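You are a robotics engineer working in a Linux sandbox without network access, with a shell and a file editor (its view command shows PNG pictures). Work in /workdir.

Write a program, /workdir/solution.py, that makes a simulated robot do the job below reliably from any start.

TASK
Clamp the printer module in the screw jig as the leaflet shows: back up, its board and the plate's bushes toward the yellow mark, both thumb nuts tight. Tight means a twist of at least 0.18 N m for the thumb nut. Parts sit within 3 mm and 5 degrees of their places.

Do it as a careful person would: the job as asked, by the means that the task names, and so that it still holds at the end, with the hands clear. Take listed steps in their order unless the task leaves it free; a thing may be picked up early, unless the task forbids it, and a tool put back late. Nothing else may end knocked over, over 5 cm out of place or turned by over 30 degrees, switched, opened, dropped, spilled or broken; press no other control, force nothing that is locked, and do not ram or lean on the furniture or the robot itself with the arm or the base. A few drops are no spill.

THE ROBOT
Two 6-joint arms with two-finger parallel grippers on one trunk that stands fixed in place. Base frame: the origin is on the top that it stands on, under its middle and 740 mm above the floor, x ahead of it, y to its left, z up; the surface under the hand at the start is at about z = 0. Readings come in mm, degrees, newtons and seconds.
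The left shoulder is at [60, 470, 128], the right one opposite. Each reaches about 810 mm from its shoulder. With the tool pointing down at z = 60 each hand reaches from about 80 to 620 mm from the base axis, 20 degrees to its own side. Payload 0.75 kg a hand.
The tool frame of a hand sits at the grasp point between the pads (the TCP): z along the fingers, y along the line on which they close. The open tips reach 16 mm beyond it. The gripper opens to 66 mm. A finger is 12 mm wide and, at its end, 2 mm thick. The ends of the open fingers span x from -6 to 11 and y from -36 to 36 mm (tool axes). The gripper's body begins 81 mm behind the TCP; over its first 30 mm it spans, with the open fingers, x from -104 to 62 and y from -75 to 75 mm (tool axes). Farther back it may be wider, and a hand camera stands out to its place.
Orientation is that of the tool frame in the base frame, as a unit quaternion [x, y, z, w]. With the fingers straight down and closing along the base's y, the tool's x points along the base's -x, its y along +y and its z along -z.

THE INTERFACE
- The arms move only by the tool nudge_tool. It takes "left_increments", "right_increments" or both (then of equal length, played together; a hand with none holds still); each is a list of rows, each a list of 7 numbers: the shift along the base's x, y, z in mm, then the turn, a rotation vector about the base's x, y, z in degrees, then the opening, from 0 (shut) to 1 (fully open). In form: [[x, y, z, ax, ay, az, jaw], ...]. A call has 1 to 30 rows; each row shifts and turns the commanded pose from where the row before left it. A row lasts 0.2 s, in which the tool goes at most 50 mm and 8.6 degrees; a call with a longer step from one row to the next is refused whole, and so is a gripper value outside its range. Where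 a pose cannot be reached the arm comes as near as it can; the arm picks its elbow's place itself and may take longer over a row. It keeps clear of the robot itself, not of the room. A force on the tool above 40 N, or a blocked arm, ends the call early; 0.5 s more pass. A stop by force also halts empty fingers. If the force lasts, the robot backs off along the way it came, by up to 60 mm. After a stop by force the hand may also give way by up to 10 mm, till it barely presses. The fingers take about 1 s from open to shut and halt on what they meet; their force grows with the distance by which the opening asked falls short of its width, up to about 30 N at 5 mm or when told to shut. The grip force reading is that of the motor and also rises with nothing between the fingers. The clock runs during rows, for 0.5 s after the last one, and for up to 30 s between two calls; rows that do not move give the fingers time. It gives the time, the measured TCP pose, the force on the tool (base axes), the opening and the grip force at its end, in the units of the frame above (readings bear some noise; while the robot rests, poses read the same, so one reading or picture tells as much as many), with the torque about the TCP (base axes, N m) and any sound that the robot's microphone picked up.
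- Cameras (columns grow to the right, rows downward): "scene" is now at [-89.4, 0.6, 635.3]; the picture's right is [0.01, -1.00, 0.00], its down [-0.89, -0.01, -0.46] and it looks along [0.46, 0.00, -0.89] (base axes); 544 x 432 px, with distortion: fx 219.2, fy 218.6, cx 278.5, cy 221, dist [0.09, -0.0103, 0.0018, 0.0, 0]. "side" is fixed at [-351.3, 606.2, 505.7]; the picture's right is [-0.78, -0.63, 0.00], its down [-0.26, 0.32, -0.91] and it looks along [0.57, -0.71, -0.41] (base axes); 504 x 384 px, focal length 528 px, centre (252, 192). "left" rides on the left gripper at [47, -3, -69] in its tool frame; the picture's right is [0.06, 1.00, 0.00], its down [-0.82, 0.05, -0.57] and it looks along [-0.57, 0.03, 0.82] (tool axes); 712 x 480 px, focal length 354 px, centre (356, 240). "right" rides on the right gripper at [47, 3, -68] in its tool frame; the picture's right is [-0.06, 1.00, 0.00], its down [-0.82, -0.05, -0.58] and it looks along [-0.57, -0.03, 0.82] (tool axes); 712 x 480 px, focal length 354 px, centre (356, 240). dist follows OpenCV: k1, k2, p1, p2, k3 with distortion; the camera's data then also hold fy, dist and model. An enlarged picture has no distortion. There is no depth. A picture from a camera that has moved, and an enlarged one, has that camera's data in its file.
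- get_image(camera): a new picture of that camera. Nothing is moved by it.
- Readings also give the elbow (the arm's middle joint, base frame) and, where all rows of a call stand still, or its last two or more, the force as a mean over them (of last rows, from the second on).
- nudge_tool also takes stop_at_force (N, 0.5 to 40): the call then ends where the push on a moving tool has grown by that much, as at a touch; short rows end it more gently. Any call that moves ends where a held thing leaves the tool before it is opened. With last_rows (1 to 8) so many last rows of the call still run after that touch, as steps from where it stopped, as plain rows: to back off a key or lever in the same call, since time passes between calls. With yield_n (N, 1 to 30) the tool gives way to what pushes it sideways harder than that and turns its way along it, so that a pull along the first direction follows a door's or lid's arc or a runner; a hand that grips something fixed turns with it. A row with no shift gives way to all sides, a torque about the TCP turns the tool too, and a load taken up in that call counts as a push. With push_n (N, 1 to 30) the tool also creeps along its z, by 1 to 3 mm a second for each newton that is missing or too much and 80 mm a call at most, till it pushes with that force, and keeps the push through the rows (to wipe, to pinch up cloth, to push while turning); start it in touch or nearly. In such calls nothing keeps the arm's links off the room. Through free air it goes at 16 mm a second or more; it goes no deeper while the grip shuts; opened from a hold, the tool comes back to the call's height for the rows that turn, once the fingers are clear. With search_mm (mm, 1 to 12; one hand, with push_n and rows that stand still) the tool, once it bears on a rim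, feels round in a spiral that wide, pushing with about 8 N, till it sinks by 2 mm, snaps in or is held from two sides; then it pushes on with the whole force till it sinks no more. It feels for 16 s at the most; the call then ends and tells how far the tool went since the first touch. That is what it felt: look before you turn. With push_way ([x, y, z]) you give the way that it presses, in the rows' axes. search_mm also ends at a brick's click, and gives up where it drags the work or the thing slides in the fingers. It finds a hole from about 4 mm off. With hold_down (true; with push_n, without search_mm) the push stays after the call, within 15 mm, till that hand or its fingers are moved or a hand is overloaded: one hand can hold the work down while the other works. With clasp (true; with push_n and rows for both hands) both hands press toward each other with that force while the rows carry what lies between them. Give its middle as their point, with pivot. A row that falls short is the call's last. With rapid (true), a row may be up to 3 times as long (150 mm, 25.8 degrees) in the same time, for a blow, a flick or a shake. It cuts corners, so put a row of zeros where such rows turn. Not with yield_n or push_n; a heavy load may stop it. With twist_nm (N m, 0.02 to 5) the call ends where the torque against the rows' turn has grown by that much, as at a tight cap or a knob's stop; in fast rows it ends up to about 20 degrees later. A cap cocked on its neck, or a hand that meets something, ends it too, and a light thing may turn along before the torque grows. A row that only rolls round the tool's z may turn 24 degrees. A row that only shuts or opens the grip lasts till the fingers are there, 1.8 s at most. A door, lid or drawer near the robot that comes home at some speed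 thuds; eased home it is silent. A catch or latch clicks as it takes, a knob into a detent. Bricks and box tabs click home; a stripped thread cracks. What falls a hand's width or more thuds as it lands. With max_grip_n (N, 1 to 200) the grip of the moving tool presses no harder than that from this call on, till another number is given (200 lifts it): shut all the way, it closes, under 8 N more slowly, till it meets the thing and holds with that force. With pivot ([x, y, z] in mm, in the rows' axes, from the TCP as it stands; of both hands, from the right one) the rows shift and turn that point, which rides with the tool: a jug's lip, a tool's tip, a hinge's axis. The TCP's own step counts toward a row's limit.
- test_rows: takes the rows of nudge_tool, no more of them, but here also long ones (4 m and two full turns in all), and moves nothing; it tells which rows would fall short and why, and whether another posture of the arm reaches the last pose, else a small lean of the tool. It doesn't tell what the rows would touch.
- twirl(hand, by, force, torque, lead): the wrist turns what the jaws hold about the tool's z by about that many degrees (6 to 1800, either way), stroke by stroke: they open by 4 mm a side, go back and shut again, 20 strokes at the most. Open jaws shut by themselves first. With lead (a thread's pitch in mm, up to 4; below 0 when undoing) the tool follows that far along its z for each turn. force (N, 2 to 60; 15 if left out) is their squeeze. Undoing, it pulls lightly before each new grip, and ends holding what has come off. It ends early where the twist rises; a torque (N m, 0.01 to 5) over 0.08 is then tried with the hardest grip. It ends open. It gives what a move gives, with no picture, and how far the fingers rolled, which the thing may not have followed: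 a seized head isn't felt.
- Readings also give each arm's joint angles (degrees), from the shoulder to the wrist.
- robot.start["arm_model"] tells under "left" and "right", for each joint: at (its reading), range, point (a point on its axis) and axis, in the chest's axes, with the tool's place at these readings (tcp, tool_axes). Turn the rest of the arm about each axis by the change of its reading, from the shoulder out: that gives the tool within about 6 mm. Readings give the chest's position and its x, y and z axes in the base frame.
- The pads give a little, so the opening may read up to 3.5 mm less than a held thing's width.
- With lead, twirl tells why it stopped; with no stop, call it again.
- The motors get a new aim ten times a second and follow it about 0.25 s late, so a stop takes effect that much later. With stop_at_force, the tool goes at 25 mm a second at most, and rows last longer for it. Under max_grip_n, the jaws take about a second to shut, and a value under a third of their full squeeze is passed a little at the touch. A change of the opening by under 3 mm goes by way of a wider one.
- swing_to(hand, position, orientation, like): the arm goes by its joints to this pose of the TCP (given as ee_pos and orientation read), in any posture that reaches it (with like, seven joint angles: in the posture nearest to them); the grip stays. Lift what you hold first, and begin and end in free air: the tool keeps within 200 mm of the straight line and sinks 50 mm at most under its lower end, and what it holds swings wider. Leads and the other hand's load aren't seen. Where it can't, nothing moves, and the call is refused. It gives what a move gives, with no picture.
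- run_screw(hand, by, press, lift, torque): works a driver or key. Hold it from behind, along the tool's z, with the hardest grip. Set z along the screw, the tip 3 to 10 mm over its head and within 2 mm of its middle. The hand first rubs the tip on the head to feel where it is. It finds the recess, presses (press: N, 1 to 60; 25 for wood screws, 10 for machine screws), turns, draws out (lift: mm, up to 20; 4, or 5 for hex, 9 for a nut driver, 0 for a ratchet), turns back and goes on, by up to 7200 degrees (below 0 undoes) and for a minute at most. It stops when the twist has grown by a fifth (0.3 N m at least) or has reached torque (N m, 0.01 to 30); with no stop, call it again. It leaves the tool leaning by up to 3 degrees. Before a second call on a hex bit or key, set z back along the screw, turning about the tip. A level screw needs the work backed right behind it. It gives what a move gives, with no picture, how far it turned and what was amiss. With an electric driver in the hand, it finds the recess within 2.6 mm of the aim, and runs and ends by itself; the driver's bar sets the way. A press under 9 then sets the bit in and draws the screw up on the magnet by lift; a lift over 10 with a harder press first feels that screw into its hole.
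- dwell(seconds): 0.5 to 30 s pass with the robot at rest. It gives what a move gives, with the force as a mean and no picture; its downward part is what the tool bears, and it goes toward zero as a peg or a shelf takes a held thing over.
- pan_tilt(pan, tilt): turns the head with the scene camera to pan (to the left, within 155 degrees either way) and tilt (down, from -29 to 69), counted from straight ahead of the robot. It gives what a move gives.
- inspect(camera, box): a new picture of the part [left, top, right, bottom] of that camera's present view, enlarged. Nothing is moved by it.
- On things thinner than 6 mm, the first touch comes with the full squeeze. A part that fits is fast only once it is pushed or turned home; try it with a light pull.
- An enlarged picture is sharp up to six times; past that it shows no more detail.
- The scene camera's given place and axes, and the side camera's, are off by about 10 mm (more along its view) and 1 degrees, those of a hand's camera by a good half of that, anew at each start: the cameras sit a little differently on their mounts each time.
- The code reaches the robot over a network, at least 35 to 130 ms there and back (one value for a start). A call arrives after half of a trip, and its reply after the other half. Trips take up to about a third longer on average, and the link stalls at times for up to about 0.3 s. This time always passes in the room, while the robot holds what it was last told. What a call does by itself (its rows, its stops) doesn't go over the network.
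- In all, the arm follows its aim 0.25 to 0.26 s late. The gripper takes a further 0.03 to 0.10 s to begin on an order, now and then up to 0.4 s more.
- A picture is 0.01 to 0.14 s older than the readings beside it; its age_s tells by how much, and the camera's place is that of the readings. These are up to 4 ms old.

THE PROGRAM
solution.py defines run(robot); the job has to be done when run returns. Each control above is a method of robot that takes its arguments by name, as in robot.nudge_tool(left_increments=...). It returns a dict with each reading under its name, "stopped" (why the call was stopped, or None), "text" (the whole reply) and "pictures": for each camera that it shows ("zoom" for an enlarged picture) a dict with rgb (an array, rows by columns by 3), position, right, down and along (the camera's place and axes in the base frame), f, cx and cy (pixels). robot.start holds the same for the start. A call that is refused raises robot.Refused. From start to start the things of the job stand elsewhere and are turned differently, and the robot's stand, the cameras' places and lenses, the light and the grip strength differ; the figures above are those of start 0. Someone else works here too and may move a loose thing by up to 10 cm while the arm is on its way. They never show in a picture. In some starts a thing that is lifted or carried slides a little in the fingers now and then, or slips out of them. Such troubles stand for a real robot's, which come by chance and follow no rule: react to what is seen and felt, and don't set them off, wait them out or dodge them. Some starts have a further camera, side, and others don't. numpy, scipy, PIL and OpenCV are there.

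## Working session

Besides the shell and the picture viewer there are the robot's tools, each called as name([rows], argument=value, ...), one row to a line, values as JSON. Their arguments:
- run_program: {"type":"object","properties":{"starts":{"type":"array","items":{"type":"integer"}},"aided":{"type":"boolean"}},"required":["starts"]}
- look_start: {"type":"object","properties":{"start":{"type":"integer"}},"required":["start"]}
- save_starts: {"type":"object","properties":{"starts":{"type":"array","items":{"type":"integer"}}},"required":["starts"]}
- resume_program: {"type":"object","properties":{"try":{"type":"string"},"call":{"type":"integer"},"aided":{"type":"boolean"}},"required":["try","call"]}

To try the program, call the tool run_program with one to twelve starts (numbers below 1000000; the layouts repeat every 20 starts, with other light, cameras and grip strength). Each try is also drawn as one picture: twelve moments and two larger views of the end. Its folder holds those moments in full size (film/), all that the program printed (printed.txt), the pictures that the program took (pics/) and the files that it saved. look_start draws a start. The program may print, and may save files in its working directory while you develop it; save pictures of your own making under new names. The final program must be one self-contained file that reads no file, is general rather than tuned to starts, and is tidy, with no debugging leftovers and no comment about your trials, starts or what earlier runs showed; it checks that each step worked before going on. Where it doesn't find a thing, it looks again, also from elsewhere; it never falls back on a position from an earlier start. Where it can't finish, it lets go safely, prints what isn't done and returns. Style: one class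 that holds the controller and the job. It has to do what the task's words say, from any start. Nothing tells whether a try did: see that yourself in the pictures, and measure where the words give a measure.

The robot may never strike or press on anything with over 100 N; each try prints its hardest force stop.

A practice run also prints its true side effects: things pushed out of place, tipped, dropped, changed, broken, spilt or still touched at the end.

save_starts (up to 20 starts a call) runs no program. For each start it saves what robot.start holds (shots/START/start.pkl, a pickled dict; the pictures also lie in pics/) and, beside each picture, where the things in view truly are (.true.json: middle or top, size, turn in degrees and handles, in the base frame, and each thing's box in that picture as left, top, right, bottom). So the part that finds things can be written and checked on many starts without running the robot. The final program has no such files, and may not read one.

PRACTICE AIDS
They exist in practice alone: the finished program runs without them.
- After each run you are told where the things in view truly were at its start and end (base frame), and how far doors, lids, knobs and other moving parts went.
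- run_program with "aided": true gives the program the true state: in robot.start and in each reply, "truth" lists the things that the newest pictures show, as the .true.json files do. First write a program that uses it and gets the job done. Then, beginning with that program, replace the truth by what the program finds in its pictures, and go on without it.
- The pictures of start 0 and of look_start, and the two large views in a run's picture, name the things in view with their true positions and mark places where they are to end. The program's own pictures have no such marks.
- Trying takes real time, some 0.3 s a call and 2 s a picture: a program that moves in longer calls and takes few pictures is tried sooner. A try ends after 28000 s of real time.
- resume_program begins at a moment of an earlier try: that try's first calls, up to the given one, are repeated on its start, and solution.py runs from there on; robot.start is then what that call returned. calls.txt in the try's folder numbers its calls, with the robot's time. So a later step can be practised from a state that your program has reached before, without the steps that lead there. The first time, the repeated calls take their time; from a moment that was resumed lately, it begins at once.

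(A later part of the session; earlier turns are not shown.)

```bash
cd /workdir && cat src/a_vis.py; cat src/z_dev.py; cat src/x5.py
```

```text
"""Clamps the printer module in the screw jig: nest, module, guide plate, two thumb nuts."""
from contextlib import suppress
from types import SimpleNamespace

import cv2
import numpy as np
from scipy.spatial import ConvexHull
from scipy.spatial.transform import Rotation


# ---------------------------------------------------------------- poses (4 x 4, mm and radians)

def pose(shift=(0, 0, 0), turn=(0, 0, 0)):
    """A pose from a shift and a rotation vector."""
    t = np.eye(4)
    t[:3, :3] = cv2.Rodrigues(np.array(turn, float))[0]
    t[:3, 3] = shift
    return t


def level(x, y, z, yaw=0.0):
    """An upright pose, turned by yaw degrees."""
    return pose((x, y, z), (0, 0, np.radians(yaw)))


def pitched(degrees):
    """A pose that is turned about y."""
    return pose(turn=(0, np.radians(degrees), 0))


def inv(t):
    out = np.eye(4)
    out[:3, :3] = t[:3, :3].T
    out[:3, 3] = -t[:3, :3].T @ t[:3, 3]
    return out


def twist(t):
    """The shift and the rotation vector of a pose."""
    return np.r_[t[:3, 3], Rotation.from_matrix(t[:3, :3]).as_rotvec()]


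def apply(t, points):
    return np.asarray(points, float) @ t[:3, :3].T + t[:3, 3]


def adjoint(t):
    """Carries a small motion from the frame t into the frame that t is given in."""
    out = np.zeros((6, 6))
    out[:3, :3] = out[3:, 3:] = t[:3, :3]
    out[:3, 3:] = np.cross(t[:3, 3], t[:3, :3].T).T
    return out


def spread(mm, degrees):
    """A covariance of a pose from standard deviations, one or three each."""
    return np.diag(np.r_[np.broadcast_to(mm, 3), np.radians(np.broadcast_to(degrees, 3))] ** 2)


# ---------------------------------------------------------------- shapes, made of convex bodies

COLOURS = {"mat": (55, 130, 140), "steel": (185, 190, 195), "brown": (165, 112, 68), "red": (200, 65, 58),
           "yellow": (215, 185, 45), "black": (42, 44, 48), "white": (230, 232, 232), "bore": (105, 80, 15),
           "grey": (105, 110, 114), "brass": (240, 220, 130), "mixed": (0, 0, 0)}
MAT, MIXED = 0, len(COLOURS) - 1


def tint(rgb):
    """Colour as warmth, greenness and lightness, which change little with the light."""
    rgb = np.asarray(rgb, np.float32)
    r, g, b = rgb[..., 0], rgb[..., 1], rgb[..., 2]
    total = r + g + b + 45
    return np.stack([(r - b) / total, (g - (r + b) / 2) / total, 0.22 * np.log(total)], -1)


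TINTS = tint(list(COLOURS.values()))


def box(colour, xs, ys, zs, bevel=0.0, holes=()):
    """A block, with a bevel round its top and upright holes (x, y, radius)."""
    rings = [(0, zs[0]), (0, zs[1] - bevel), (bevel, zs[1])]
    return colour, [(x, y, z) for b, z in rings for x in (min(xs) + b, max(xs) - b)
                    for y in (min(ys) + b, max(ys) - b)], holes


def disc(colour, x, y, radius, zs, bevel=0.0, holes=(), sides=24):
    angles = np.arange(sides) * 2 * np.pi / sides
    rings = [(radius, zs[0]), (radius, zs[1] - bevel), (radius - bevel, zs[1])]
    k = 2 / (1 + np.cos(np.pi / sides))
    return colour, [(x + k * r * np.cos(a), y + k * r * np.sin(a), z) for r, z in rings for a in angles], holes


def bar(colour, xs, profile):
    """A prism along x, from the corners (y, z) of its profile."""
    return colour, [(x, y, z) for x in xs for y, z in profile], ()


def arc(y, z, radius, degrees):
    return [(y + radius * np.cos(a), z + radius * np.sin(a)) for a in np.radians(degrees)]


def shape(*bodies):
    """The planes, bounds, edges and rims of convex bodies, each given as colour, corners and holes."""
    planes, bounds, edges, rims = [], [], [], []
    for n, (_, corners, holes) in enumerate(bodies):
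        hull = ConvexHull(np.unique(np.round(corners, 6), axis=0))
        faces = hull.equations
        planes.append(faces[np.unique(faces.round(3), axis=0, return_index=True)[1]])
        bounds.append(np.c_[np.r_[np.eye(3), -np.eye(3)], np.r_[-hull.max_bound, hull.min_bound]])
        for i, (triangle, beside) in enumerate(zip(hull.simplices, hull.neighbors)):
            for k, j in enumerate(beside):
                if i < j and faces[i, :3] @ faces[j, :3] < 0.99999:
                    edges.append(np.r_[hull.points[np.delete(triangle, k)].ravel(), faces[i, :3], faces[j, :3], n])
        for x, y, radius in holes:
            for z in (hull.min_bound[2], hull.max_bound[2]):
                for a in np.arange(32) * np.pi / 16:
                    c, s = np.cos(a), np.sin(a)
                    rims.append((x + radius * c, y + radius * s, z, -s, c, 0, n, radius * np.pi / 16))
    return SimpleNamespace(planes=planes, bounds=bounds, edges=np.array(edges), rims=np.reshape(rims, (-1, 8)),
                           colours=np.array([list(COLOURS).index(body[0]) for body in bodies]),
                           corners=np.vstack([body[1] for body in bodies]), holes=[body[2] for body in bodies])


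def cast(model, at, rays):
    """Depth and colour of what rays from the camera meet first on a shape that is at this pose."""
    eye, rays = inv(at)[:3, 3], np.float32(at[:3, :3].T @ rays.T)
    nearness, colour = np.full(rays.shape[1], 1e-9, np.float32), np.full(rays.shape[1], MAT)
    for planes, own, holes in zip(model.planes, model.colours, model.holes):
        gaps = planes[:, :3] @ eye + planes[:, 3] + 1e-9
        crossing = np.float32(planes[:, :3] / -gaps[:, None]) @ rays
        enter, leave = crossing[gaps > 0].min(0, initial=1), crossing[gaps < 0].max(0, initial=1e-9)
        hit = (enter > leave) & (enter > nearness)
        for x, y, radius in holes:
            ends = [np.hypot(*((eye[:2] - (x, y))[:, None] + rays[:2, hit] / end[hit])) for end in (enter, leave)]
            hit[hit] = np.maximum(*ends) > radius
        nearness[hit], colour[hit] = enter[hit], own
    return 1 / nearness, colour


# ---------------------------------------------------------------- pictures

def white_balance(rgb):
    """Gains that take a camera's colour cast out, from how it shows the mat."""
    hue, strength, light = cv2.split(cv2.cvtColor(np.float32(rgb), cv2.COLOR_RGB2HSV))
    mat = (hue > 160) & (hue < 215) & (strength > 0.35) & (light > 40)
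    gains = (61, 123, 135) / np.median(rgb[mat], 0) if mat.mean() > 0.05 else np.ones(3)
    return gains / gains.min()


def prepare(picture, gains=1):
    """A picture without distortion, with its tints and the camera's pose as given."""
    rgb = np.minimum(np.float32(picture["rgb"] * gains), 255)
    f, centre = picture["f"], np.array([picture["cx"], picture["cy"]], float)
    if picture.get("dist") is not None:
        lens = np.array([[f, 0, centre[0] - 0.5], [0, picture.get("fy", f), centre[1] - 0.5], [0, 0, 1]])
        ideal = lens.copy()
        ideal[1, 1] = f
        rgb = cv2.undistort(rgb, lens, np.array(picture["dist"], float), None, ideal)
    given = np.eye(4)
    given[:3, :3] = Rotation.from_matrix(np.c_[picture["right"], picture["down"], picture["along"]]).as_matrix()
    given[:3, 3] = picture["position"]
    smooth = cv2.GaussianBlur(rgb, (0, 0), 0.6)
    return SimpleNamespace(rgb=smooth, tints=tint(smooth), f=f, centre=centre - 0.5, given=given,
                           size=np.array(rgb.shape[1::-1]))


def project(view, points):
    return view.centre + view.f * points[..., :2] / np.maximum(points[..., 2:], 1.0)


def rays_of(view, pixels):
    return np.c_[(pixels - view.centre) / view.f, np.ones(len(pixels))]


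def sample(image, pixels):
    pixels = pixels.astype(np.float32)
    return cv2.remap(image, pixels[..., 0], pixels[..., 1], cv2.INTER_LINEAR, borderMode=cv2.BORDER_REPLICATE)


def outline(view, model, at, others=(), step=4.0):
    """Points of a shape, in its own frame, where the view must show a border between two colours.

    others may hide it: each a shape, its pose, and whether that is given in this shape's frame or the camera's."""
    eye = inv(at)[:3, 3]
    e = model.edges
    e = e[np.sum((e[:, :3] - eye) * e[:, 6:9], 1) * np.sum((e[:, :3] - eye) * e[:, 9:12], 1) < 0]
    run = e[:, 3:6] - e[:, :3]
    length = np.linalg.norm(run, axis=1)
    pitch = step * max(apply(at, model.corners)[:, 2].mean(), 40) / view.f
    marks = np.arange(pitch / 2, length.sum(), pitch)
    k = np.searchsorted(np.cumsum(length), marks)
    rims = model.rims[::max(1, int(pitch / model.rims[0, 7]))] if len(model.rims) else model.rims
    points = np.r_[e[k, 3:6] - run[k] * ((np.cumsum(length)[k] - marks) / length[k])[:, None], rims[:, :3]]
    along = np.r_[run[k] / length[k, None], rims[:, 3:6]]
    own = model.colours[np.r_[e[k, 12], rims[:, 6]].astype(int)]

    seen = apply(at, points)
    pixels = project(view, seen)
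    keep = (seen[:, 2] > 15) & np.all((pixels > 4) & (pixels < view.size - 5), 1) & (own != MIXED)
    points, along, own, seen, pixels = points[keep], along[keep], own[keep], seen[keep], pixels[keep]
    normals = (project(view, apply(at, points + 0.05 * along)) - pixels)[:, ::-1] * (1, -1)
    normals /= np.linalg.norm(normals, axis=1)[:, None] + 1e-12

    rays = rays_of(view, (pixels[:, None] + normals[:, None] * np.c_[[-2.5, -0.4, 0.4, 2.5]]).reshape(-1, 2))
    depth, colour = cast(model, at, rays)
    mine = colour != MAT
    for other, there, rides in others:
        d, c = cast(other, at @ there if rides else there, rays)
        mine &= d >= depth
        colour, depth = np.where(d < depth, c, colour), np.minimum(d, depth)
    colour, depth, mine = colour.reshape(-1, 4), depth.reshape(-1, 4), mine.reshape(-1, 4)
    flip = colour[:, 1] != own
    for table in (colour, depth, mine):
        table[flip] = table[flip, ::-1]
    normals[flip] *= -1
    keep = ((colour[:, 0] == own) & (colour[:, 1] == own) & mine[:, 1] & (colour[:, 2] == colour[:, 3])
            & (colour[:, 2] != own) & (colour[:, 2] != MIXED) & (depth[:, 2] > seen[:, 2] - 2)
            & (depth[:, 1] > seen[:, 2] - 8))
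    change = TINTS[colour[keep, 2]] - TINTS[own[keep]]
    return SimpleNamespace(points=points[keep], normals=normals[keep], inside=own[keep], outside=colour[keep, 2],
                           change=change / np.sum(change ** 2, 1)[:, None])


def borders(view, line, at, reach):
    """Where the picture shows each point's border, within reach pixels, and whether it shows one."""
    pixels = project(view, apply(at, line.points))
    half = int(2 * reach) + 8
    offsets = np.arange(-half, half + 1) / 2
    spots = pixels[:, None] + line.normals[:, None] * offsets[:, None]
    sideways = line.normals[:, None, ::-1] * (1, -1)
    rgb = sum(sample(view.rgb, spots + k * sideways) for k in (-1, 0, 1)) / 3
    profile = np.sum(tint(rgb) * line.change[:, None], 2)
    rise = profile[:, 8:] - profile[:, :-8]
    sharp = np.linalg.norm(rgb[:, 2:] - rgb[:, :-2], axis=2)
    before, peak, after = sharp[:, 2:-4], sharp[:, 3:-3], sharp[:, 4:-2]
    offsets = offsets[4:-4]
    score = np.clip(rise, 0, 0.7) * np.sqrt(peak) * np.exp(-0.5 * (offsets / reach) ** 2)
    score *= (peak >= before) & (peak > after) & (rise > 0.15) & (peak > 4)
    rows, best = np.arange(len(pixels)), score.argmax(1)
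    a, b, c = before[rows, best], peak[rows, best], after[rows, best]
    shift = offsets[best] + 0.25 * (a - c) / np.minimum(a - 2 * b + c, -1e-6)
    found = score[rows, best] > 0
    return pixels + line.normals * np.where(found, shift, 0)[:, None], found


def slopes(view, line, at):
    """How far each point's border moves across itself in the picture with each motion of the shape."""
    seen = apply(at, line.points)
    pull = np.c_[line.normals, -np.sum(line.normals * seen[:, :2], 1) / seen[:, 2]]
    pull = pull * (view.f / seen[:, 2:]) @ at[:3, :3]
    return np.c_[pull, np.cross(line.points, pull)]


def fit(view, model, guess, doubt, others):
    """The pose of a shape in the camera's frame that fits the picture's borders, with its information.

    doubt is the covariance of guess in the shape's frame."""
    at, prior = rough(view, model, guess, doubt, others), np.linalg.inv(doubt)
    for span in (6, 4, 2.5):
        line = outline(view, model, at, others, step=6.0 if span > 4 else 4.0)
        if len(line.points) < 8:
            return SimpleNamespace(at=at, support=0.0, count=0)
        target, found = borders(view, line, at, span)
        for scale in (span / 2, span / 3, span / 5, span / 6):
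            miss = np.sum((target - project(view, apply(at, line.points))) * line.normals, 1)
            slope = slopes(view, line, at)
            weight = found / (1 + (miss / scale) ** 2) ** 2 / (3 * scale) ** 2
            info = slope.T * weight @ slope
            step = np.linalg.solve(info + prior, slope.T @ (weight * miss) - prior @ twist(inv(guess) @ at))
            at = at @ pose(step[:3], step[3:])
    good = found & (np.abs(miss) < 1.5)
    share, worth = np.minimum(1, 30 / np.bincount(line.inside)[line.inside]), min(1, 80 / len(good))
    return SimpleNamespace(at=at, info=worth * info, pull=worth * (info + prior) @ twist(inv(guess) @ at),
                           support=np.average(good, weights=share), count=int(good.sum()))


def rough(view, model, guess, doubt, others):
    """The pose, among many drawn from the doubt about guess, that brings the outline nearest to its borders."""
    chance, best, cloud = np.random.default_rng(0), np.zeros(6), 3 * doubt
    for _ in range(7):
        line = outline(view, model, guess @ pose(best[:3], best[3:]), others, step=9.0)
        if len(line.points) < 8:
            break
        draws = np.r_[[best], chance.multivariate_normal(best, cloud, 700)]
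        moved = line.points @ Rotation.from_rotvec(draws[:, 3:]).as_matrix().transpose(0, 2, 1) + draws[:, None, :3]
        pixels = project(view, apply(guess, moved))
        scatter = np.median(np.linalg.norm(pixels - pixels[0], axis=2))
        if scatter < 3:
            break
        gap = np.clip(scatter / 4, 2, 14)
        blurred = cv2.GaussianBlur(view.tints, (0, 0), gap / 2)
        rise = sample(blurred, pixels + gap * line.normals) - sample(blurred, pixels - gap * line.normals)
        far = np.sum(draws @ np.linalg.inv(doubt) * draws, 1)
        order = np.argsort(0.004 * far - np.clip(np.sum(rise * line.change, 2), -0.3, 0.8).mean(1))
        best, cloud = draws[order[0]], np.cov(draws[order[:25]].T) + 0.03 * cloud
    return guess @ pose(best[:3], best[3:])


def stud_top(view, at, middle):
    """Like a fit, for the flat top of a bright stud: an even disc, bordered all round, near this point of a shape."""
    steps, angles = np.arange(-5, 5.1, 0.2), np.arange(24) * np.pi / 12
    shifts = np.array([(x, y, 0) for x in steps for y in steps if np.hypot(x, y) < 5])
    ring = np.c_[np.cos(angles), np.sin(angles), 0 * angles]
    core, inside, outside = [sample(view.rgb, project(view, apply(at, middle + shifts[:, None] + radius * ring)))
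                             for radius in (0.6, 1.4, 2.4)]
    uneven = np.linalg.norm(inside - core.mean(1, keepdims=True), axis=2).mean(1)
    score = np.log(np.linalg.norm(outside - inside, axis=2) + 1).mean(1) - np.log(uneven + 10)
    best, ray = shifts[score.argmax()], middle - inv(at)[:3, 3]
    rival = score[np.linalg.norm(shifts - best, axis=1) > 1.5].max()
    slope = np.c_[np.eye(2), -ray[:2] / ray[2]] @ adjoint(pose(-middle))[:3]
    return SimpleNamespace(info=slope.T @ slope / 0.2 ** 2, pull=slope.T @ best[:2] / 0.2 ** 2,
                           good=score.max() > max(rival + 0.15, 0.9))


def colours_in(rgb, shown=True):
    """For each colour, where a picture shows it."""
    hue, strength, light = cv2.split(cv2.cvtColor(rgb, cv2.COLOR_RGB2HSV))
    mat = shown & (hue > 150) & (hue < 215) & (strength > 0.12)
    usual = np.median(light[mat]) if mat.any() else 128
    masks = {"mat": mat & ((strength > 0.4) | (light > 0.9 * usual)),
             "white": (strength < 0.25) & (light > 0.9 * usual),
             "black": (strength < 0.45) & (light < 0.9 * usual),
             "red": ((hue > 340) | (hue < 14)) & (strength > 0.3),
             "brown": (hue > 14) & (hue < 42) & (strength > 0.2),
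             "yellow": (hue > 42) & (hue < 90) & (strength > 0.2) & (light > 0.6 * usual)}
    glare = ((hue > 35) & (hue < 150) & (strength > 0.03) | (strength < 0.1) & (light > 243)) & (light > 1.1 * usual)
    masks["brass"] = masks["yellow"] | glare
    return {colour: (mask & shown).astype(np.float32) for colour, mask in masks.items()}


def matches(view, camera, model, spot, attitudes, floor):
    """For each attitude, the pose near the spot in which a shape's colours cover the view's best; the best first."""
    middle = (model.corners.min(0) + model.corners.max(0)) / 2
    radius = np.linalg.norm(model.corners - middle, axis=1).max()
    seen, half = apply(inv(camera), spot), 30 + int(30 * min(1, 50 / radius))
    cell = view.f * radius / seen[2] / 29
    grid = project(view, seen) + cell * np.dstack(np.mgrid[-half:half + 1, -half:half + 1][::-1])
    masks = {colour: sample(cv2.GaussianBlur(mask, (0, 0), cell / 3), grid)
             for colour, mask in colours_in(view.rgb).items()}
    masks["steel"], masks["mixed"] = masks["white"], (1 - masks["mat"]) / 2
    merits = {n: 1.5 * masks.get(colour, masks["mixed"]) - 0.5 * masks["mat"] - 0.5
              for n, colour in enumerate(COLOURS) if n in model.colours}

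    def stand(attitude, pixel):
        ray = camera[:3, :3] @ rays_of(view, pixel[None])[0]
        height = floor + model.corners[:, 2].min() - apply(attitude, model.corners - middle)[:, 2].min()
        return pose(camera[:3, 3] + ray * (height - camera[2, 3]) / ray[2]) @ attitude @ pose(-middle)

    rays, found = rays_of(view, grid[half - 30:half + 31, half - 30:half + 31].reshape(-1, 2)), []
    for attitude in attitudes:
        stencil = cast(model, inv(camera) @ stand(attitude, grid[half, half]), rays)[1].reshape(61, 61)
        score = sum(cv2.matchTemplate(merit, np.float32(stencil == n), cv2.TM_CCORR) for n, merit in merits.items())
        _, best, _, (column, row) = cv2.minMaxLoc(score)
        found.append((best, stand(attitude, grid[row + 30, column + 30])))
    return [at for best, at in sorted(found, key=lambda entry: -entry[0]) if best > 0]


GRID = 3.0
TABLE = np.stack(np.meshgrid(np.arange(-60, 660, GRID), np.arange(-600, 600, GRID), indexing="ij"), -1)


def table_colours(view, camera):
    """For each colour, the points of the table's grid where the view shows it."""
    seen = apply(inv(camera), np.dstack([TABLE, np.full(TABLE.shape[:2], 10.0)]))
    pixels = project(view, seen)
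    return colours_in(sample(view.rgb, pixels),
                      (seen[..., 2] > 20) & np.all((pixels > 0) & (pixels < view.size - 1), 2))


def mat_edge(view, camera, side):
    """How far to one side the mat is seen to go; beyond that a wall may stand."""
    ys = np.arange(300, 800, 5)
    seen = apply(inv(camera), [[(x, side * y, 0) for y in ys] for x in range(200, 480, 5)])
    hue, strength, _ = cv2.split(cv2.cvtColor(sample(view.rgb, project(view, seen)), cv2.COLOR_RGB2HSV))
    strength *= (hue > 150) & (hue < 215)
    return ys[np.mean(strength > 0.7 * np.percentile(strength, 92), 0) > 0.1].max(initial=0)


def patches(masks, colour, size, front=False):
    """Middles and turns of patches of this colour and size with mat round them, or in front, the likeliest first."""
    apart = (masks["mat"] + 1 - masks[colour]) / 2
    half = int(np.hypot(*size) / 2 / GRID) + 7
    offsets = GRID * np.dstack(np.mgrid[-half:half + 1, -half:half + 1])
    turns, scores = np.arange(-30, 31, 2) if front else np.arange(-90, 90, 6) if size[0] != size[1] else [0], []
    for turn in turns:
        local = offsets @ level(0, 0, 0, turn)[:2, :2]
        beyond = np.max(np.abs(local) - np.array(size) / 2, 2)
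        core, ring = beyond < 0, (beyond > 7) & (beyond < 19) & ((local[..., 0] < -size[0] / 2) | (not front))
        scores.append(cv2.filter2D(masks[colour], -1, core / core.sum(), borderType=cv2.BORDER_CONSTANT)
                      * cv2.filter2D(apart, -1, ring / ring.sum(), borderType=cv2.BORDER_CONSTANT) ** 2)
    score, found = np.max(scores, 0), []
    while len(found) < 4 and score.max() > 0.15:
        cell = np.unravel_index(score.argmax(), score.shape)
        found.append((*TABLE[cell], turns[np.argmax([s[cell] for s in scores])]))
        score[np.linalg.norm(TABLE - TABLE[cell], axis=2) < size[0]] = 0
    return found


# ================================================================ development only
import pickle, time, traceback
np.set_printoptions(precision=2, suppress=True, linewidth=200)
DEG = np.array([1, 1, 1, 57.3, 57.3, 57.3])


NOTES = DEV = None
import builtins


def print(*a, **k):
    if a and a[0] == "Setback:":
        DEV.note("TROUBLE", *a[1:])
    else:
        builtins.print(*a, **k)


_stud_top = stud_top


def stud_top(view, at, middle):
    s = _stud_top(view, at, middle)
    DEV.note("  stud", s.good, np.linalg.lstsq(s.info[:2, :2], s.pull[:2], rcond=None)[0])
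    return s


class Dev(Job):
    def __init__(self, robot):
        global NOTES, DEV
        NOTES, DEV = open("notes.txt", "w"), self
        self.log, self.fits, self.npic, self.ncall, self.truth = [], [], 0, 0, robot.start.get("truth")
        super().__init__(robot)

    def note(self, *a):
        print("[%d|%.0f]" % (self.ncall, self.reply["t"]), *[round(float(x), 2) if isinstance(x, (float, np.floating)) else x for x in a], file=NOTES, flush=True)

    def call(self, control, **k):
        self.ncall += 1
        r = super().call(control, **k)
        self.log.append(dict(n=self.ncall, name=control, k=k, r={a: b for a, b in r.items() if a != "pictures"}))
        if r["stopped"]:
            self.note("STOPPED", r["stopped"])
        extra = [l for l in r["text"].split("\n") if not l.startswith(("left_", "right_", "left joints", "right joints", "chest", "head", "t:", "stop"))]
        if extra:
            self.note(control, extra)
        return r

    def picture(self, camera, part=None):
        self.ncall += 1
        get = self.robot.get_image if part is None else self.robot.inspect
        def spy(**k):
            r = get(**k)
            self.truth = r.get("truth", self.truth)
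            return r
        robot, self.robot = self.robot, SimpleNamespace(get_image=spy, inspect=spy)
        try:
            v = super().picture(camera, part)
        finally:
            self.robot = robot
        v.truth = self.truth
        v.n = self.ncall
        cv2.imwrite("v%03d.jpg" % v.n, v.rgb[..., ::-1].round().astype(np.uint8), [1, 97])
        return v

    def examine(self, view, name, slack=0):
        guess, doubt = self.expect(view.camera, name)[:2]
        s = super().examine(view, name, slack)
        self.fits.append(dict(n=view.n, name=name, camera=view.camera, f=view.f, centre=view.centre, given=view.given, guess=guess, doubt=doubt, seen=s,
                              frames={o: self.where(o, view.camera) for o in list(self.within) + list(HANDS) + [None]}, parent=dict(self.parent),
                              widths={h: a.width for h, a in self.arms.items()}))
        self.fits[-1]["truth"] = view.truth
        if view.camera != "scene camera" or name in self.done or name == "jig" and "nest" in self.done:
            self.note("  see" + "+" * (np.ndim(slack) > 0), name, view.camera[0], "sup", s.support, "n", s.count, "sur", s.surprise, twist(inv(guess) @ s.at) * DEG, "" if s.good else "BAD")
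        return s

    def find(self, name, last):
        t, k = time.time(), len(self.fits)
        ok = super().find(name, last)
        sups = sorted([(round(float(f["seen"].support), 2), f["n"]) for f in self.fits[k:]], reverse=True)
        at = self.where(name) if ok else np.eye(4)
        self.note("FIND", name, ok, at[:3, 3], "tilt %.0f" % np.degrees(np.arccos(min(1, at[2, 2]))), len(sups), sups[:3], "%.1fs" % (time.time() - t), "true", self.true(name.split()[0].replace("nest", "nest")) if name != "module" else [x for x in self.true("module")])
        return ok

    def step(self, hand, target, speed=35, free=True):
        before = self.left_to(hand, target)
        left = super().step(hand, target, speed, free)
        if VERBOSE:
            a = self.arms[hand]
            self.note("    step", hand[0], "%.1f" % np.linalg.norm(before[:3]), "left", left, "lag", np.degrees(a.aim - a.angles), "F", self.reply[hand + "_contact_force"])
        return left

    def nudge(self, hand, rows, aim, **k):
        a = self.arms[hand]; q0, aim0 = a.angles, a.aim
        ok = super().nudge(hand, rows, aim, **k)
        self.log[-1].update(hand=hand, q0=q0, aim0=aim0, q=a.angles, aim=a.aim, habit=a.habit.copy(), opts=k)
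        return ok

    def off(self, move):
        return twist(inv(move.place) @ self.where(move.name, move.frame)) * DEG

    def jog(self, hand, turn):
        super().jog(hand, turn)
        arm = self.arms[hand]
        strain = (arm.aim - arm.angles - self.lags(hand, arm.angles)[1])[1]
        self.note("    dip " if turn[1] else "    trim", np.degrees(turn[[1, 3, 4, 5]]), "->", self.off(self.move), np.degrees(strain), self.reply[hand + "_contact_force"])

    def slide_in(self, move):
        ok = super().slide_in(move)
        self.note("  slid in" if ok else "blocked", self.off(move))
        return ok

    def catch_thread(self, move):
        ok = super().catch_thread(move)
        self.note("  caught" if ok else "blocked", self.off(move))
        return ok

    def twisting(self, hand):
        t = super().twisting(hand)
        self.note("  twist", t, self.height(self.move))
        return t

    def accept(self, name):
        ok = super().accept(name)
        if self.tries[name] and name not in NUTS:
            self.note("placed", name, ok, min([twist(inv(p) @ self.where(name, "jig")) * DEG for p in kind_of(name).places], key=np.linalg.norm))
        return ok

    def true(self, what=""):
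        return [(t["name"].split()[-1], t["centre"], t["yaw"], t["tilt"]) for t in self.truth or () if t["name"].split()[-1] in what.split()]

    def look_down(self, move):
        super().look_down(move)
        self.note("  true", self.true(move.name.split()[0]), "est", self.where(move.name)[:3, 3], "off", self.off(move))

    def grip(self, hand, opening):
        super().grip(hand, opening)
        self.note("grip", hand, opening, "->", self.arms[hand].width, self.reply[hand + "_finger_force"])

    def next_move(self):
        t = time.time()
        m = super().next_move()
        self.note("PLAN", m.name, self.where(m.name)[:3, 3], m.hand, "cost", m.cost, "grasp", m.grasp[:3, 3], m.grasp[:3, 0], "to", m.frame, m.place[:3, 3], "%.1fs" % (time.time() - t))
        return m

    def finish(self):
        print("troubles", [l.split("TROUBLE")[1].strip() for l in open("notes.txt") if "TROUBLE" in l])
        for h, a in self.arms.items():
            self.note(h, "offsets", np.degrees(a.offsets), "mount", twist(inv(a.mount) @ self.within[h + " camera"]) * DEG)
        pickle.dump(dict(log=self.log, fits=self.fits), open("log.pkl", "wb"))


VERBOSE = True


def run(robot):
    job = Dev(robot)
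    try:
        job.work()
    except Exception:
        traceback.print_exc()
        print(traceback.format_exc())
    job.finish()


def run(robot):
    """dev: turns a nut upside down, then lets the job's own planner right it"""
    job = Dev(robot)
    try:
        job.survey()
        for h in HANDS:
            job.calibrate(h)
        for n in range(3):
            name = max(NUTS, key=lambda k: (round(-job.where(k)[2, 2], 1), -np.linalg.norm(job.where(k)[:2, 3] - (250, 0))))
            if job.where(name)[2, 2] < -0.9:
                break
            at, spots, moves = job.where(name), job.spots(name, 6, 100), []
            tilt = np.degrees(np.arccos(np.clip(at[2, 2], -1, 1)))
            job.strains = {}
            for spin in [level(0, 0, 0, t) for t in range(0, 360, 15)]:
                x, y = (at @ spin)[2, :2]
                if abs(y) < 0.14 and x < 0.1:
                    rest = pitched(tilt + 82) @ inv(spin)
                    rest = raised(rest, -apply(rest, NUT.corners)[:, 2].min())
                    opts = [(spin @ pose((0, 0, 10.7)) @ pitched(-lean - tilt) @ DOWN @ level(0, 0, d, t) @ pose(-TIP), (t == 0) + (d < 2) / 2) for lean in (37, 44) for d in (5, 1.5) for t in (0, 180)]
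                    moves.append(job.plan(name, at, None, [s @ rest for s in spots], opts))
            m = min(moves, key=lambda m: m.cost)
            if m.cost > 12:
                job.note("TROUBLE", "no toppling plan")
                break
            job.note("TOPPLE", name, tilt, m.cost, m.hand)
            try:
                job.look_over(m); job.pick(m); job.set_down(m)
            except RuntimeError as e:
                job.note("TROUBLE", "toppling", e)
                job.let_go()
            job.survey()
        job.note("TOPPLED")
        for n in range(6):
            name = min(NUTS, key=lambda k: job.where(k)[2, 2])
            if job.where(name)[2, 2] > 0.6:
                break
            try:
                job.strains = {}
                t = time.time()
                m = job.righting(name)
                job.note("RIGHT", name, m.cost, m.hand, m.place[:3, 3], m.place[2, 2], "%.0fs" % (time.time() - t))
                job.look_over(m); job.pick(m); job.set_down(m)
            except RuntimeError as e:
                job.note("TROUBLE", e)
                job.let_go()
            job.survey()
        print("end", n, [job.where(k)[2, 2] for k in NUTS])
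    except Exception:
        print(traceback.format_exc())
    job.finish()
```

```bash
cd /workdir && sed -n 290,618p src/c_job.py
```

```text
        With slack the elbow may be so many degrees straighter, and so many mm farther out."""
        arm = self.arms[hand]
        angles = solve(arm, target, arm.rest)
        if angles is None or abs(joint(arm, angles, 2)[1]) > arm.room + slack:
            return None
        angles = angles - arm.offsets
        within = np.all(np.abs(angles - arm.limits.mean(1)) < np.ptp(arm.limits, axis=1) / 2 - np.radians(5))
        return angles if within and angles[2] > np.radians(27 - slack) and abs(angles[3]) < 1.3 else None

    def lags(self, hand, angles):
        """How far each joint's aim is off it after it has turned down, and after it has turned up."""
        arm, lags = self.arms[hand], LAGS.copy()
        lags[0, 1] -= SHOULDER_LAG * np.hypot(*(joint(arm, angles, 4) - arm.points[1])[:2])
        return np.radians(lags) + arm.habit

    def nudge(self, hand, rows, aim, **options):
        """Plays rows that lead the arm's aim to these joint angles. Whether nothing stopped them."""
        arm = self.arms[hand]
        for first in range(0, len(rows), 30):
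            part = [[*row, arm.opening / 66] for row in rows[first:first + 30]]
            reply = self.call("nudge_tool", **{hand + "_increments": part}, **options)
            arm.aim_known &= not reply["stopped"] and "out of reach" not in reply["text"]
            if reply["stopped"]:
                arm.aim = arm.angles
                return False
        arm.aim = aim
        return True

    def drive(self, hand, aims):
        """Leads the arm's aim through these joint angles, a row each or as many as it takes."""
        arm, rows = self.arms[hand], []
        poses = [chain(arm, angles)[0] for angles in [arm.aim] + aims]
        for a, b in zip(poses, poses[1:]):
            row = np.r_[b[:3, 3] - a[:3, 3], np.degrees(a[:3, :3] @ twist(inv(a) @ b)[3:])]
            parts = int(max(np.linalg.norm(row[:3]) / 48, np.linalg.norm(row[3:]) / 8.4)) + 1
            rows += [row / parts] * parts
        if not self.nudge(hand, rows, aims[-1]):
            raise RuntimeError(f"the {hand} arm was stopped")

    def follow(self, hand, path, free=True):
        """Leads the joints along a path, each aimed ahead by its lag; moves in free air refine the lags."""
        arm, aims, each = self.arms[hand], [], np.arange(6)
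        last, lag, way, run = arm.angles, arm.aim - arm.angles, np.zeros(6, int), np.zeros(6)
        for angles in path:
            moves, up = np.abs(angles - last) > np.radians(0.06), (angles > last).astype(int)
            run = np.where(moves, run * (up == way) + np.abs(angles - last), run)
            way, last = np.where(moves, up, way), np.where(moves, angles, last)
            lag = np.where(run > 0, self.lags(hand, angles)[way, each], lag)
            aims.append(angles + lag)
        self.drive(hand, aims + aims[-1:])
        if free and arm.aim_known:
            short = np.clip(path[-1] - arm.angles, -0.006, 0.006)
            arm.habit[way, each] += 0.4 * short * np.minimum(1, run / np.radians(0.5))

    def step(self, hand, target, speed=35, free=True):
        """One move toward a true pose, straight where the mast and the elbow allow. Gives what is left to go."""
        arm, want = self.arms[hand], self.posture(hand, target, 11)
        if want is None:
            raise RuntimeError(f"the {hand} hand cannot reach where it has to go")
        if not arm.aim_known and self.where(hand)[2, 3] > TRAVEL - 12:
            self.renew_aim(hand)
        start, miss, path = arm.angles, want - arm.angles, []
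        ends = [chain(arm, angles)[0][:3, 3] for angles in (start, want)]
        length, radii = np.linalg.norm(ends[1] - ends[0]), [np.hypot(*end[:2]) for end in ends]
        rows = int(1.5 * max(length / speed, np.degrees(np.abs(miss).max()) / 7)) + 2
        for share in (1 - np.cos(np.linspace(0, np.pi, rows + 1)[1:])) / 2:
            plain = start + share * miss
            at = chain(arm, plain)[0]
            at[:3, 3] = ends[0] + share * (ends[1] - ends[0])
            room = np.interp(share, (0, 1), radii) + 0.3 * max(0, length - 100) * np.sin(np.pi * share)
            at[:2, 3] *= max(1, min(room, MAST_ROOM) / np.hypot(*at[:2, 3]))
            straight = solve(arm, at, plain)
            blends = () if straight is None else np.linspace(straight, plain, 11)
            path.append(next((angles for angles in blends if abs(joint(arm, angles, 2)[1]) < arm.room + 5), plain))
        self.follow(hand, path, free)
        return self.left_to(hand, target)

    def left_to(self, hand, target):
        """The shift and the turn, in the base's axes, from the finger tips to where the target puts them."""
        at = self.where(hand)
        return np.r_[apply(target, TIP) - apply(at, TIP), np.degrees(at[:3, :3] @ twist(inv(at) @ target)[3:])]

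    def go(self, hand, target, within=1.0, tries=4, speed=35):
        """Moves straight to a true pose, again and again until the hand is within so many mm, or a little above."""
        for n in range(tries + 1):
            left = self.left_to(hand, target)
            miss = np.linalg.norm(left * (1, 1, 0.4 if left[2] < 0 else 1, 0.6, 0.6, 0.8))
            if miss < within or n == tries:
                break
            self.step(hand, target, speed)
        if miss > within + 5 and tries > 1:
            self.arms[hand].aim_known = False
            raise RuntimeError(f"the {hand} hand does not get where it has to go")

    def rise(self, hand):
        """Draws the hand straight up, slowly at first, to a height that clears everything."""
        for up, speed in ((20, 8), (TRAVEL, 35)):
            at = self.where(hand)
            if at[2, 3] < TRAVEL - 5:
                self.step(hand, self.feasible(hand, raised(at, min(up, TRAVEL - at[2, 3]))), speed)

    def travel(self, hand, target, within=3.0):
        """Goes to a true pose by way of a height that clears the things on the table, and renews its aim there."""
        if np.linalg.norm(self.left_to(hand, target)[[0, 1, 3, 4, 5]]) > 25:
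            self.rise(hand)
            self.arms[hand].aim_known = False
            if target[2, 3] < TRAVEL - 5:
                self.go(hand, self.feasible(hand, raised(target, TRAVEL - target[2, 3])), 6, 2)
        self.go(hand, target, within)

    def park(self, hand):
        if np.linalg.norm(self.left_to(hand, PARK[hand])[:3]) > 60:
            self.travel(hand, PARK[hand], 10)

    def renew_aim(self, hand):
        """Swings the arm to where it is, which makes its aim known."""
        arm = self.arms[hand]
        aim = arm.angles + self.lags(hand, arm.angles).mean(0)
        at = chain(arm, aim)[0]
        with suppress(self.robot.Refused):
            self.call("swing_to", hand=hand, position=at[:3, 3].tolist(), like=self.reply[hand + "_joint angles"],
                      orientation=Rotation.from_matrix(at[:3, :3]).as_quat().tolist())
            arm.aim_known, arm.habit = not self.reply["stopped"], arm.habit - arm.habit.mean(0) / 2
            arm.aim = aim if arm.aim_known else arm.angles
            if not arm.aim_known:
                raise RuntimeError(f"the {hand} arm was stopped")

    def feasible(self, hand, target):
        """The target, leaning toward the shoulder or away from it as far as is needed to reach it."""
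        toward = self.arms[hand].points[1] - target[:3, 3]
        axis = np.cross((0, 0, 1), toward) / np.hypot(*toward[:2])
        for lean in np.radians(sorted(range(-24, 41, 4), key=abs)):
            at = pose(target[:3, 3]) @ pose(turn=axis * lean) @ pose(-target[:3, 3]) @ target
            if self.posture(hand, at) is not None:
                return at
        return target

    def grip(self, hand, opening):
        arm = self.arms[hand]
        arm.opening = float(np.clip(opening, 0, 66))
        self.drive(hand, [arm.aim] * 2)

    def jog(self, hand, turn):
        """Turns single joints a little while friction holds the others; one that has stuck is pulled on harder."""
        arm = self.arms[hand]
        (down, up), lag = self.lags(hand, arm.angles), arm.aim - arm.angles
        lag = np.where(turn > 0, np.maximum(lag, up), np.where(turn < 0, np.minimum(lag, down), (down + up) / 2))
        self.drive(hand, [arm.angles + lag + share * turn for share in (0.3, 0.7, 1, 1)])

    def wound(self, hand):
        """How far the hand's aim is rolled about its z, in degrees."""
        return self.arms[hand].sense * np.degrees(self.arms[hand].aim[5])

    def roll(self, hand, to, pace, **options):
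        """Rolls the hand about its z, by so many degrees a row, till it is wound so far. Whether it got there."""
        arm, by = self.arms[hand], to - self.wound(hand)
        rows = int(abs(by) / pace) + 1
        row = np.r_[0, 0, 0, chain(arm, arm.aim)[0][:3, 2] * by / rows]
        return self.nudge(hand, [row] * rows, np.r_[arm.aim[:5], arm.sense * np.radians(to)], **options)

    def ease(self, hand):
        """Takes the strain off the joints, which their friction then holds where they are."""
        arm = self.arms[hand]
        self.drive(hand, [arm.angles + self.lags(hand, arm.angles).mean(0)] * 2)

    # ------------------------------------------------------------ planning

    def clearance(self, target, opening, without):
        """How far the hand at this pose stays from everything but this thing."""
        points, gaps = apply(target, hand_points(opening)), []
        for name in ("jig", "leaflet") + LOOSE:
            if name in self.within and name != without:
                model, at = self.model(name), self.where(name)
                gaps += [gap_to(model, apply(inv(at), points)), gap_to(HAND, apply(inv(target) @ at, model.corners))]
        return min(gaps + [gap_to(ROBOT, points), points[:, 2].min() + 3])

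    def strain(self, hand, target, opening, without):
        """A cost for working at this pose: it grows with a straight elbow or wrist, a wound-up hand and things near."""
        key = hand, opening, without, tuple(target.round(3).flat)
        if key not in self.strains:
            gap = self.clearance(target, opening, without)
            low = self.posture(hand, target) if gap > -6 else None
            high = None if low is None else self.posture(hand, target @ pose((0, 0, -28)), 7)
            barred = high is None or low[4] < np.radians(22) or gap_to(
                ROBOT, np.linspace(joint(self.arms[hand], high, 2), joint(self.arms[hand], high, 4), 10)) < 60
            self.strains[key] = np.inf if barred else (
                (max(0, 55 - np.degrees(min(low[2], high[2]))) + max(0, 40 - np.degrees(low[4]))) / 10
                + (low[5] / 2.4) ** 4 + max(0, 8 - gap) ** 2 / 20)
        return self.strains[key]

    def plan(self, name, at, frame, places, options):
        """The cheapest move that takes a thing from this pose to one of the places in the frame."""
        kind, base, best = kind_of(name), self.where(frame), SimpleNamespace(cost=np.inf)
        for hand in HANDS:
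            for grasp, cost in options:
                cost += sum(move.hand == hand and move.grasp is grasp for move in self.failed)
                if cost < best.cost:
                    cost += self.strain(hand, at @ grasp, kind.opening, name)
                for place in places:
                    if cost >= best.cost:
                        break
                    total = cost + self.strain(hand, base @ place @ grasp, kind.width + 6, name) * (1.5 if frame else 1)
                    if total < best.cost:
                        best = SimpleNamespace(cost=total, hand=hand, name=name, grasp=grasp, frame=frame, place=place)
        return best

    def spots(self, name, count=3, apart=50):
        """Poses for a thing on free mat, where both hands reach best."""
        mat = cv2.medianBlur(self.masks["mat"].astype(np.uint8), 5)
        free = cv2.distanceTransform(mat, cv2.DIST_L2, 5) * GRID > np.hypot(*kind_of(name).size) / 2 + 18
        reach = np.max([np.linalg.norm(TABLE - arm.points[1, :2], axis=2) for arm in self.arms.values()], 0)
        reach[~free | (np.linalg.norm(TABLE, axis=2) < 125)] = np.inf
        found = []
        while len(found) < count and np.isfinite(reach.min()):
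            found.append(TABLE[np.unravel_index(reach.argmin(), reach.shape)])
            reach[np.linalg.norm(TABLE - found[-1], axis=2) < apart] = np.inf
        return [level(*spot, 0, turn) for spot in found for turn in range(0, 360, 45)]

    def righting(self, name):
        """The move that puts a toppled nut down anew, tipped back as far as a hand can lean, or else in more room."""
        at, spots, moves = self.where(name), self.spots(name, 6, 100), []
        tilt = np.degrees(np.arccos(np.clip(at[2, 2], -1, 1)))
        on_rim, tipped = lying(pitched(90)), lying(pitched(90 - TIPPING))
        onward = [self.plan(name, spot @ on_rim, None, [spot @ tipped], tippers(90)).cost for spot in spots]
        spots = [spot for spot, cost in zip(spots, onward) if cost <= min(onward) + RELAY]
        for spin in [level(0, 0, 0, turn) for turn in range(0, 360, 15)]:
            x_rise, y_rise = (at @ spin)[2, :2]
            if x_rise < 0.1 and abs(y_rise) < 0.14:
                for after, delay in ((max(0, tilt - TIPPING), 0), (tilt, 2 * RELAY)):
                    places = [spot @ lying(pitched(after) @ inv(spin)) for spot in spots]
                    options = [(spin @ grasp, cost + delay) for grasp, cost in tippers(tilt)]
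                    moves.append(self.plan(name, at, None, places, options))
        move = min(moves, key=lambda move: move.cost)
        if move.cost > 6 * RELAY:
            raise RuntimeError(f"no hand can turn the {name} upright")
        return move

    def next_move(self):
        """The move that brings the next part to the jig, or first to where a hand can take it there."""
        left = [name for name in LOOSE if name not in self.done]
        kind, self.strains = kind_of(left[0]), {}
        if left[0] in NUTS:
            studs = [[stud @ level(0, 0, 0, turn) for turn in range(0, 360, 30)] for stud in kind.places
                     if all(stud[0, 3] != place[0, 3] for place in self.done.values())]
            choices = [list(zip(order, studs)) for order in (left, left[::-1])[:len(left)]]
        else:
            choices = [[(left[0], kind.places)]]
        for name in ["jig"] + [name for name, _ in choices[0]]:
            if name not in self.within:
                raise RuntimeError(f"the {name} is not to be seen")
        plans = [[(self.plan(name, self.where(name), "jig", places, kind.grasps), name, places)
                  for name, places in choice] for choice in choices]
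        direct, name, places = min(min(plans, key=lambda plan: sum(min(move.cost, 2 * RELAY) for move, _, _ in plan)),
                                   key=lambda entry: entry[0].cost)
        if direct.cost < RELAY:
            return direct
        self.look_round()
        if name in NUTS and self.where(name)[2, 2] < 0.6:
            return self.righting(name)
        spots = self.spots(name)
        onward = [self.plan(name, spot, "jig", places, kind.grasps).cost for spot in spots]
        spots = [spot for spot, cost in zip(spots, onward) if cost < min(min(onward) + 1, direct.cost - RELAY / 2)]
        relay = self.plan(name, self.where(name), None, spots, kind.grasps + kind.lifts)
        if min(relay.cost, direct.cost) > 4 * RELAY:
            raise RuntimeError(f"no hand can take the {name} to the jig")
        return relay if relay.cost + RELAY / 2 < direct.cost else direct

    # ------------------------------------------------------------ handling

    def above(self, move, height, back=0.0):
        """The tool's pose on its way to a grasp, so far from it and so far to the camera's side."""
        aside = kind_of(move.name).slant * min(height, 26)
        return self.where(move.name) @ pose((0, aside, 0)) @ move.grasp @ pose((back, 0, -height))

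    def look_over(self, move):
        """Brings the open hand down toward a thing, looking at it on the way."""
        hand, name = move.hand, move.name
        self.park(HANDS[hand == "left"])
        self.arms[hand].opening, self.move = kind_of(name).opening, move
        for height, back in ((130, 35), (65, 20), (30, 0)):
            target = self.feasible(hand, self.above(move, height, back))
            (self.go if height < 100 else self.travel)(hand, target, 1.5 + height / 25)
            view = self.picture(hand)
            if np.linalg.norm(self.where(name, "jig")[:2, 3]) < 80:
                self.sight(view, "jig")
            if not self.follow_up(view, name):
                raise RuntimeError(f"the {name} is not where it was")

    def pick(self, move):
        """Takes the thing that the hand is over, and lifts it a little."""
        hand, name = move.hand, move.name
        self.go(hand, self.above(move, 25), 1.4, 3, 15)
        target = self.above(move, 0)
        for allowed in (6, 3.5, 3.5):
            left = self.step(hand, target, 8, free=False)
            if left[2] < -allowed:
                raise RuntimeError(f"the fingers do not get round the {name}")
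            if np.linalg.norm(left[:3] * (1, 1, 0.5)) < 1.5:
                break
        self.ease(hand)
        move.origin = self.where(name)
        self.hang(name, hand, spread(1.2, 1.5))
        self.grip(hand, 0)
        self.go(hand, raised(self.where(hand), 25), 3, 1, 12)
        self.check_hold(move, self.picture(hand))

    def holds(self, move):
        """Whether the fingers have shut on something as wide as the thing."""
        arm = self.arms[move.hand]
        return arm.opening == 0 and abs(arm.width - kind_of(move.name).width) < 7

    def check_hold(self, move, view):
        """Makes sure that the thing is still in the hand; the estimate follows it if it has slid."""
        self.loosen(move.name, spread(0.3, 0.4))
        pads = adjoint(self.where(move.hand, move.name) @ pose(TIP * 0.6))
        slacks = pads @ SLID @ pads.T, SHIFTED
        if not (self.holds(move) and any(self.follow_up(view, move.name, slack) for slack in slacks)):
            raise RuntimeError(f"the {move.name} is not in the hand as it should be")

    def look_down(self, move):
        """A look at the held thing and the jig; the nest hides the jig but for a stud that shows in its hole."""
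        view = self.picture(move.hand)
        self.check_hold(move, view)
        self.sight(view, "jig")
        if "plate" in self.done:
            self.sight(view, "plate")
        if move.name == "nest" and self.height(move) < STUD_TOP - BED:
            near = np.array([np.copysign(STUD, self.where(move.hand, "jig")[0, 3]), 0, STUD_TOP])
```

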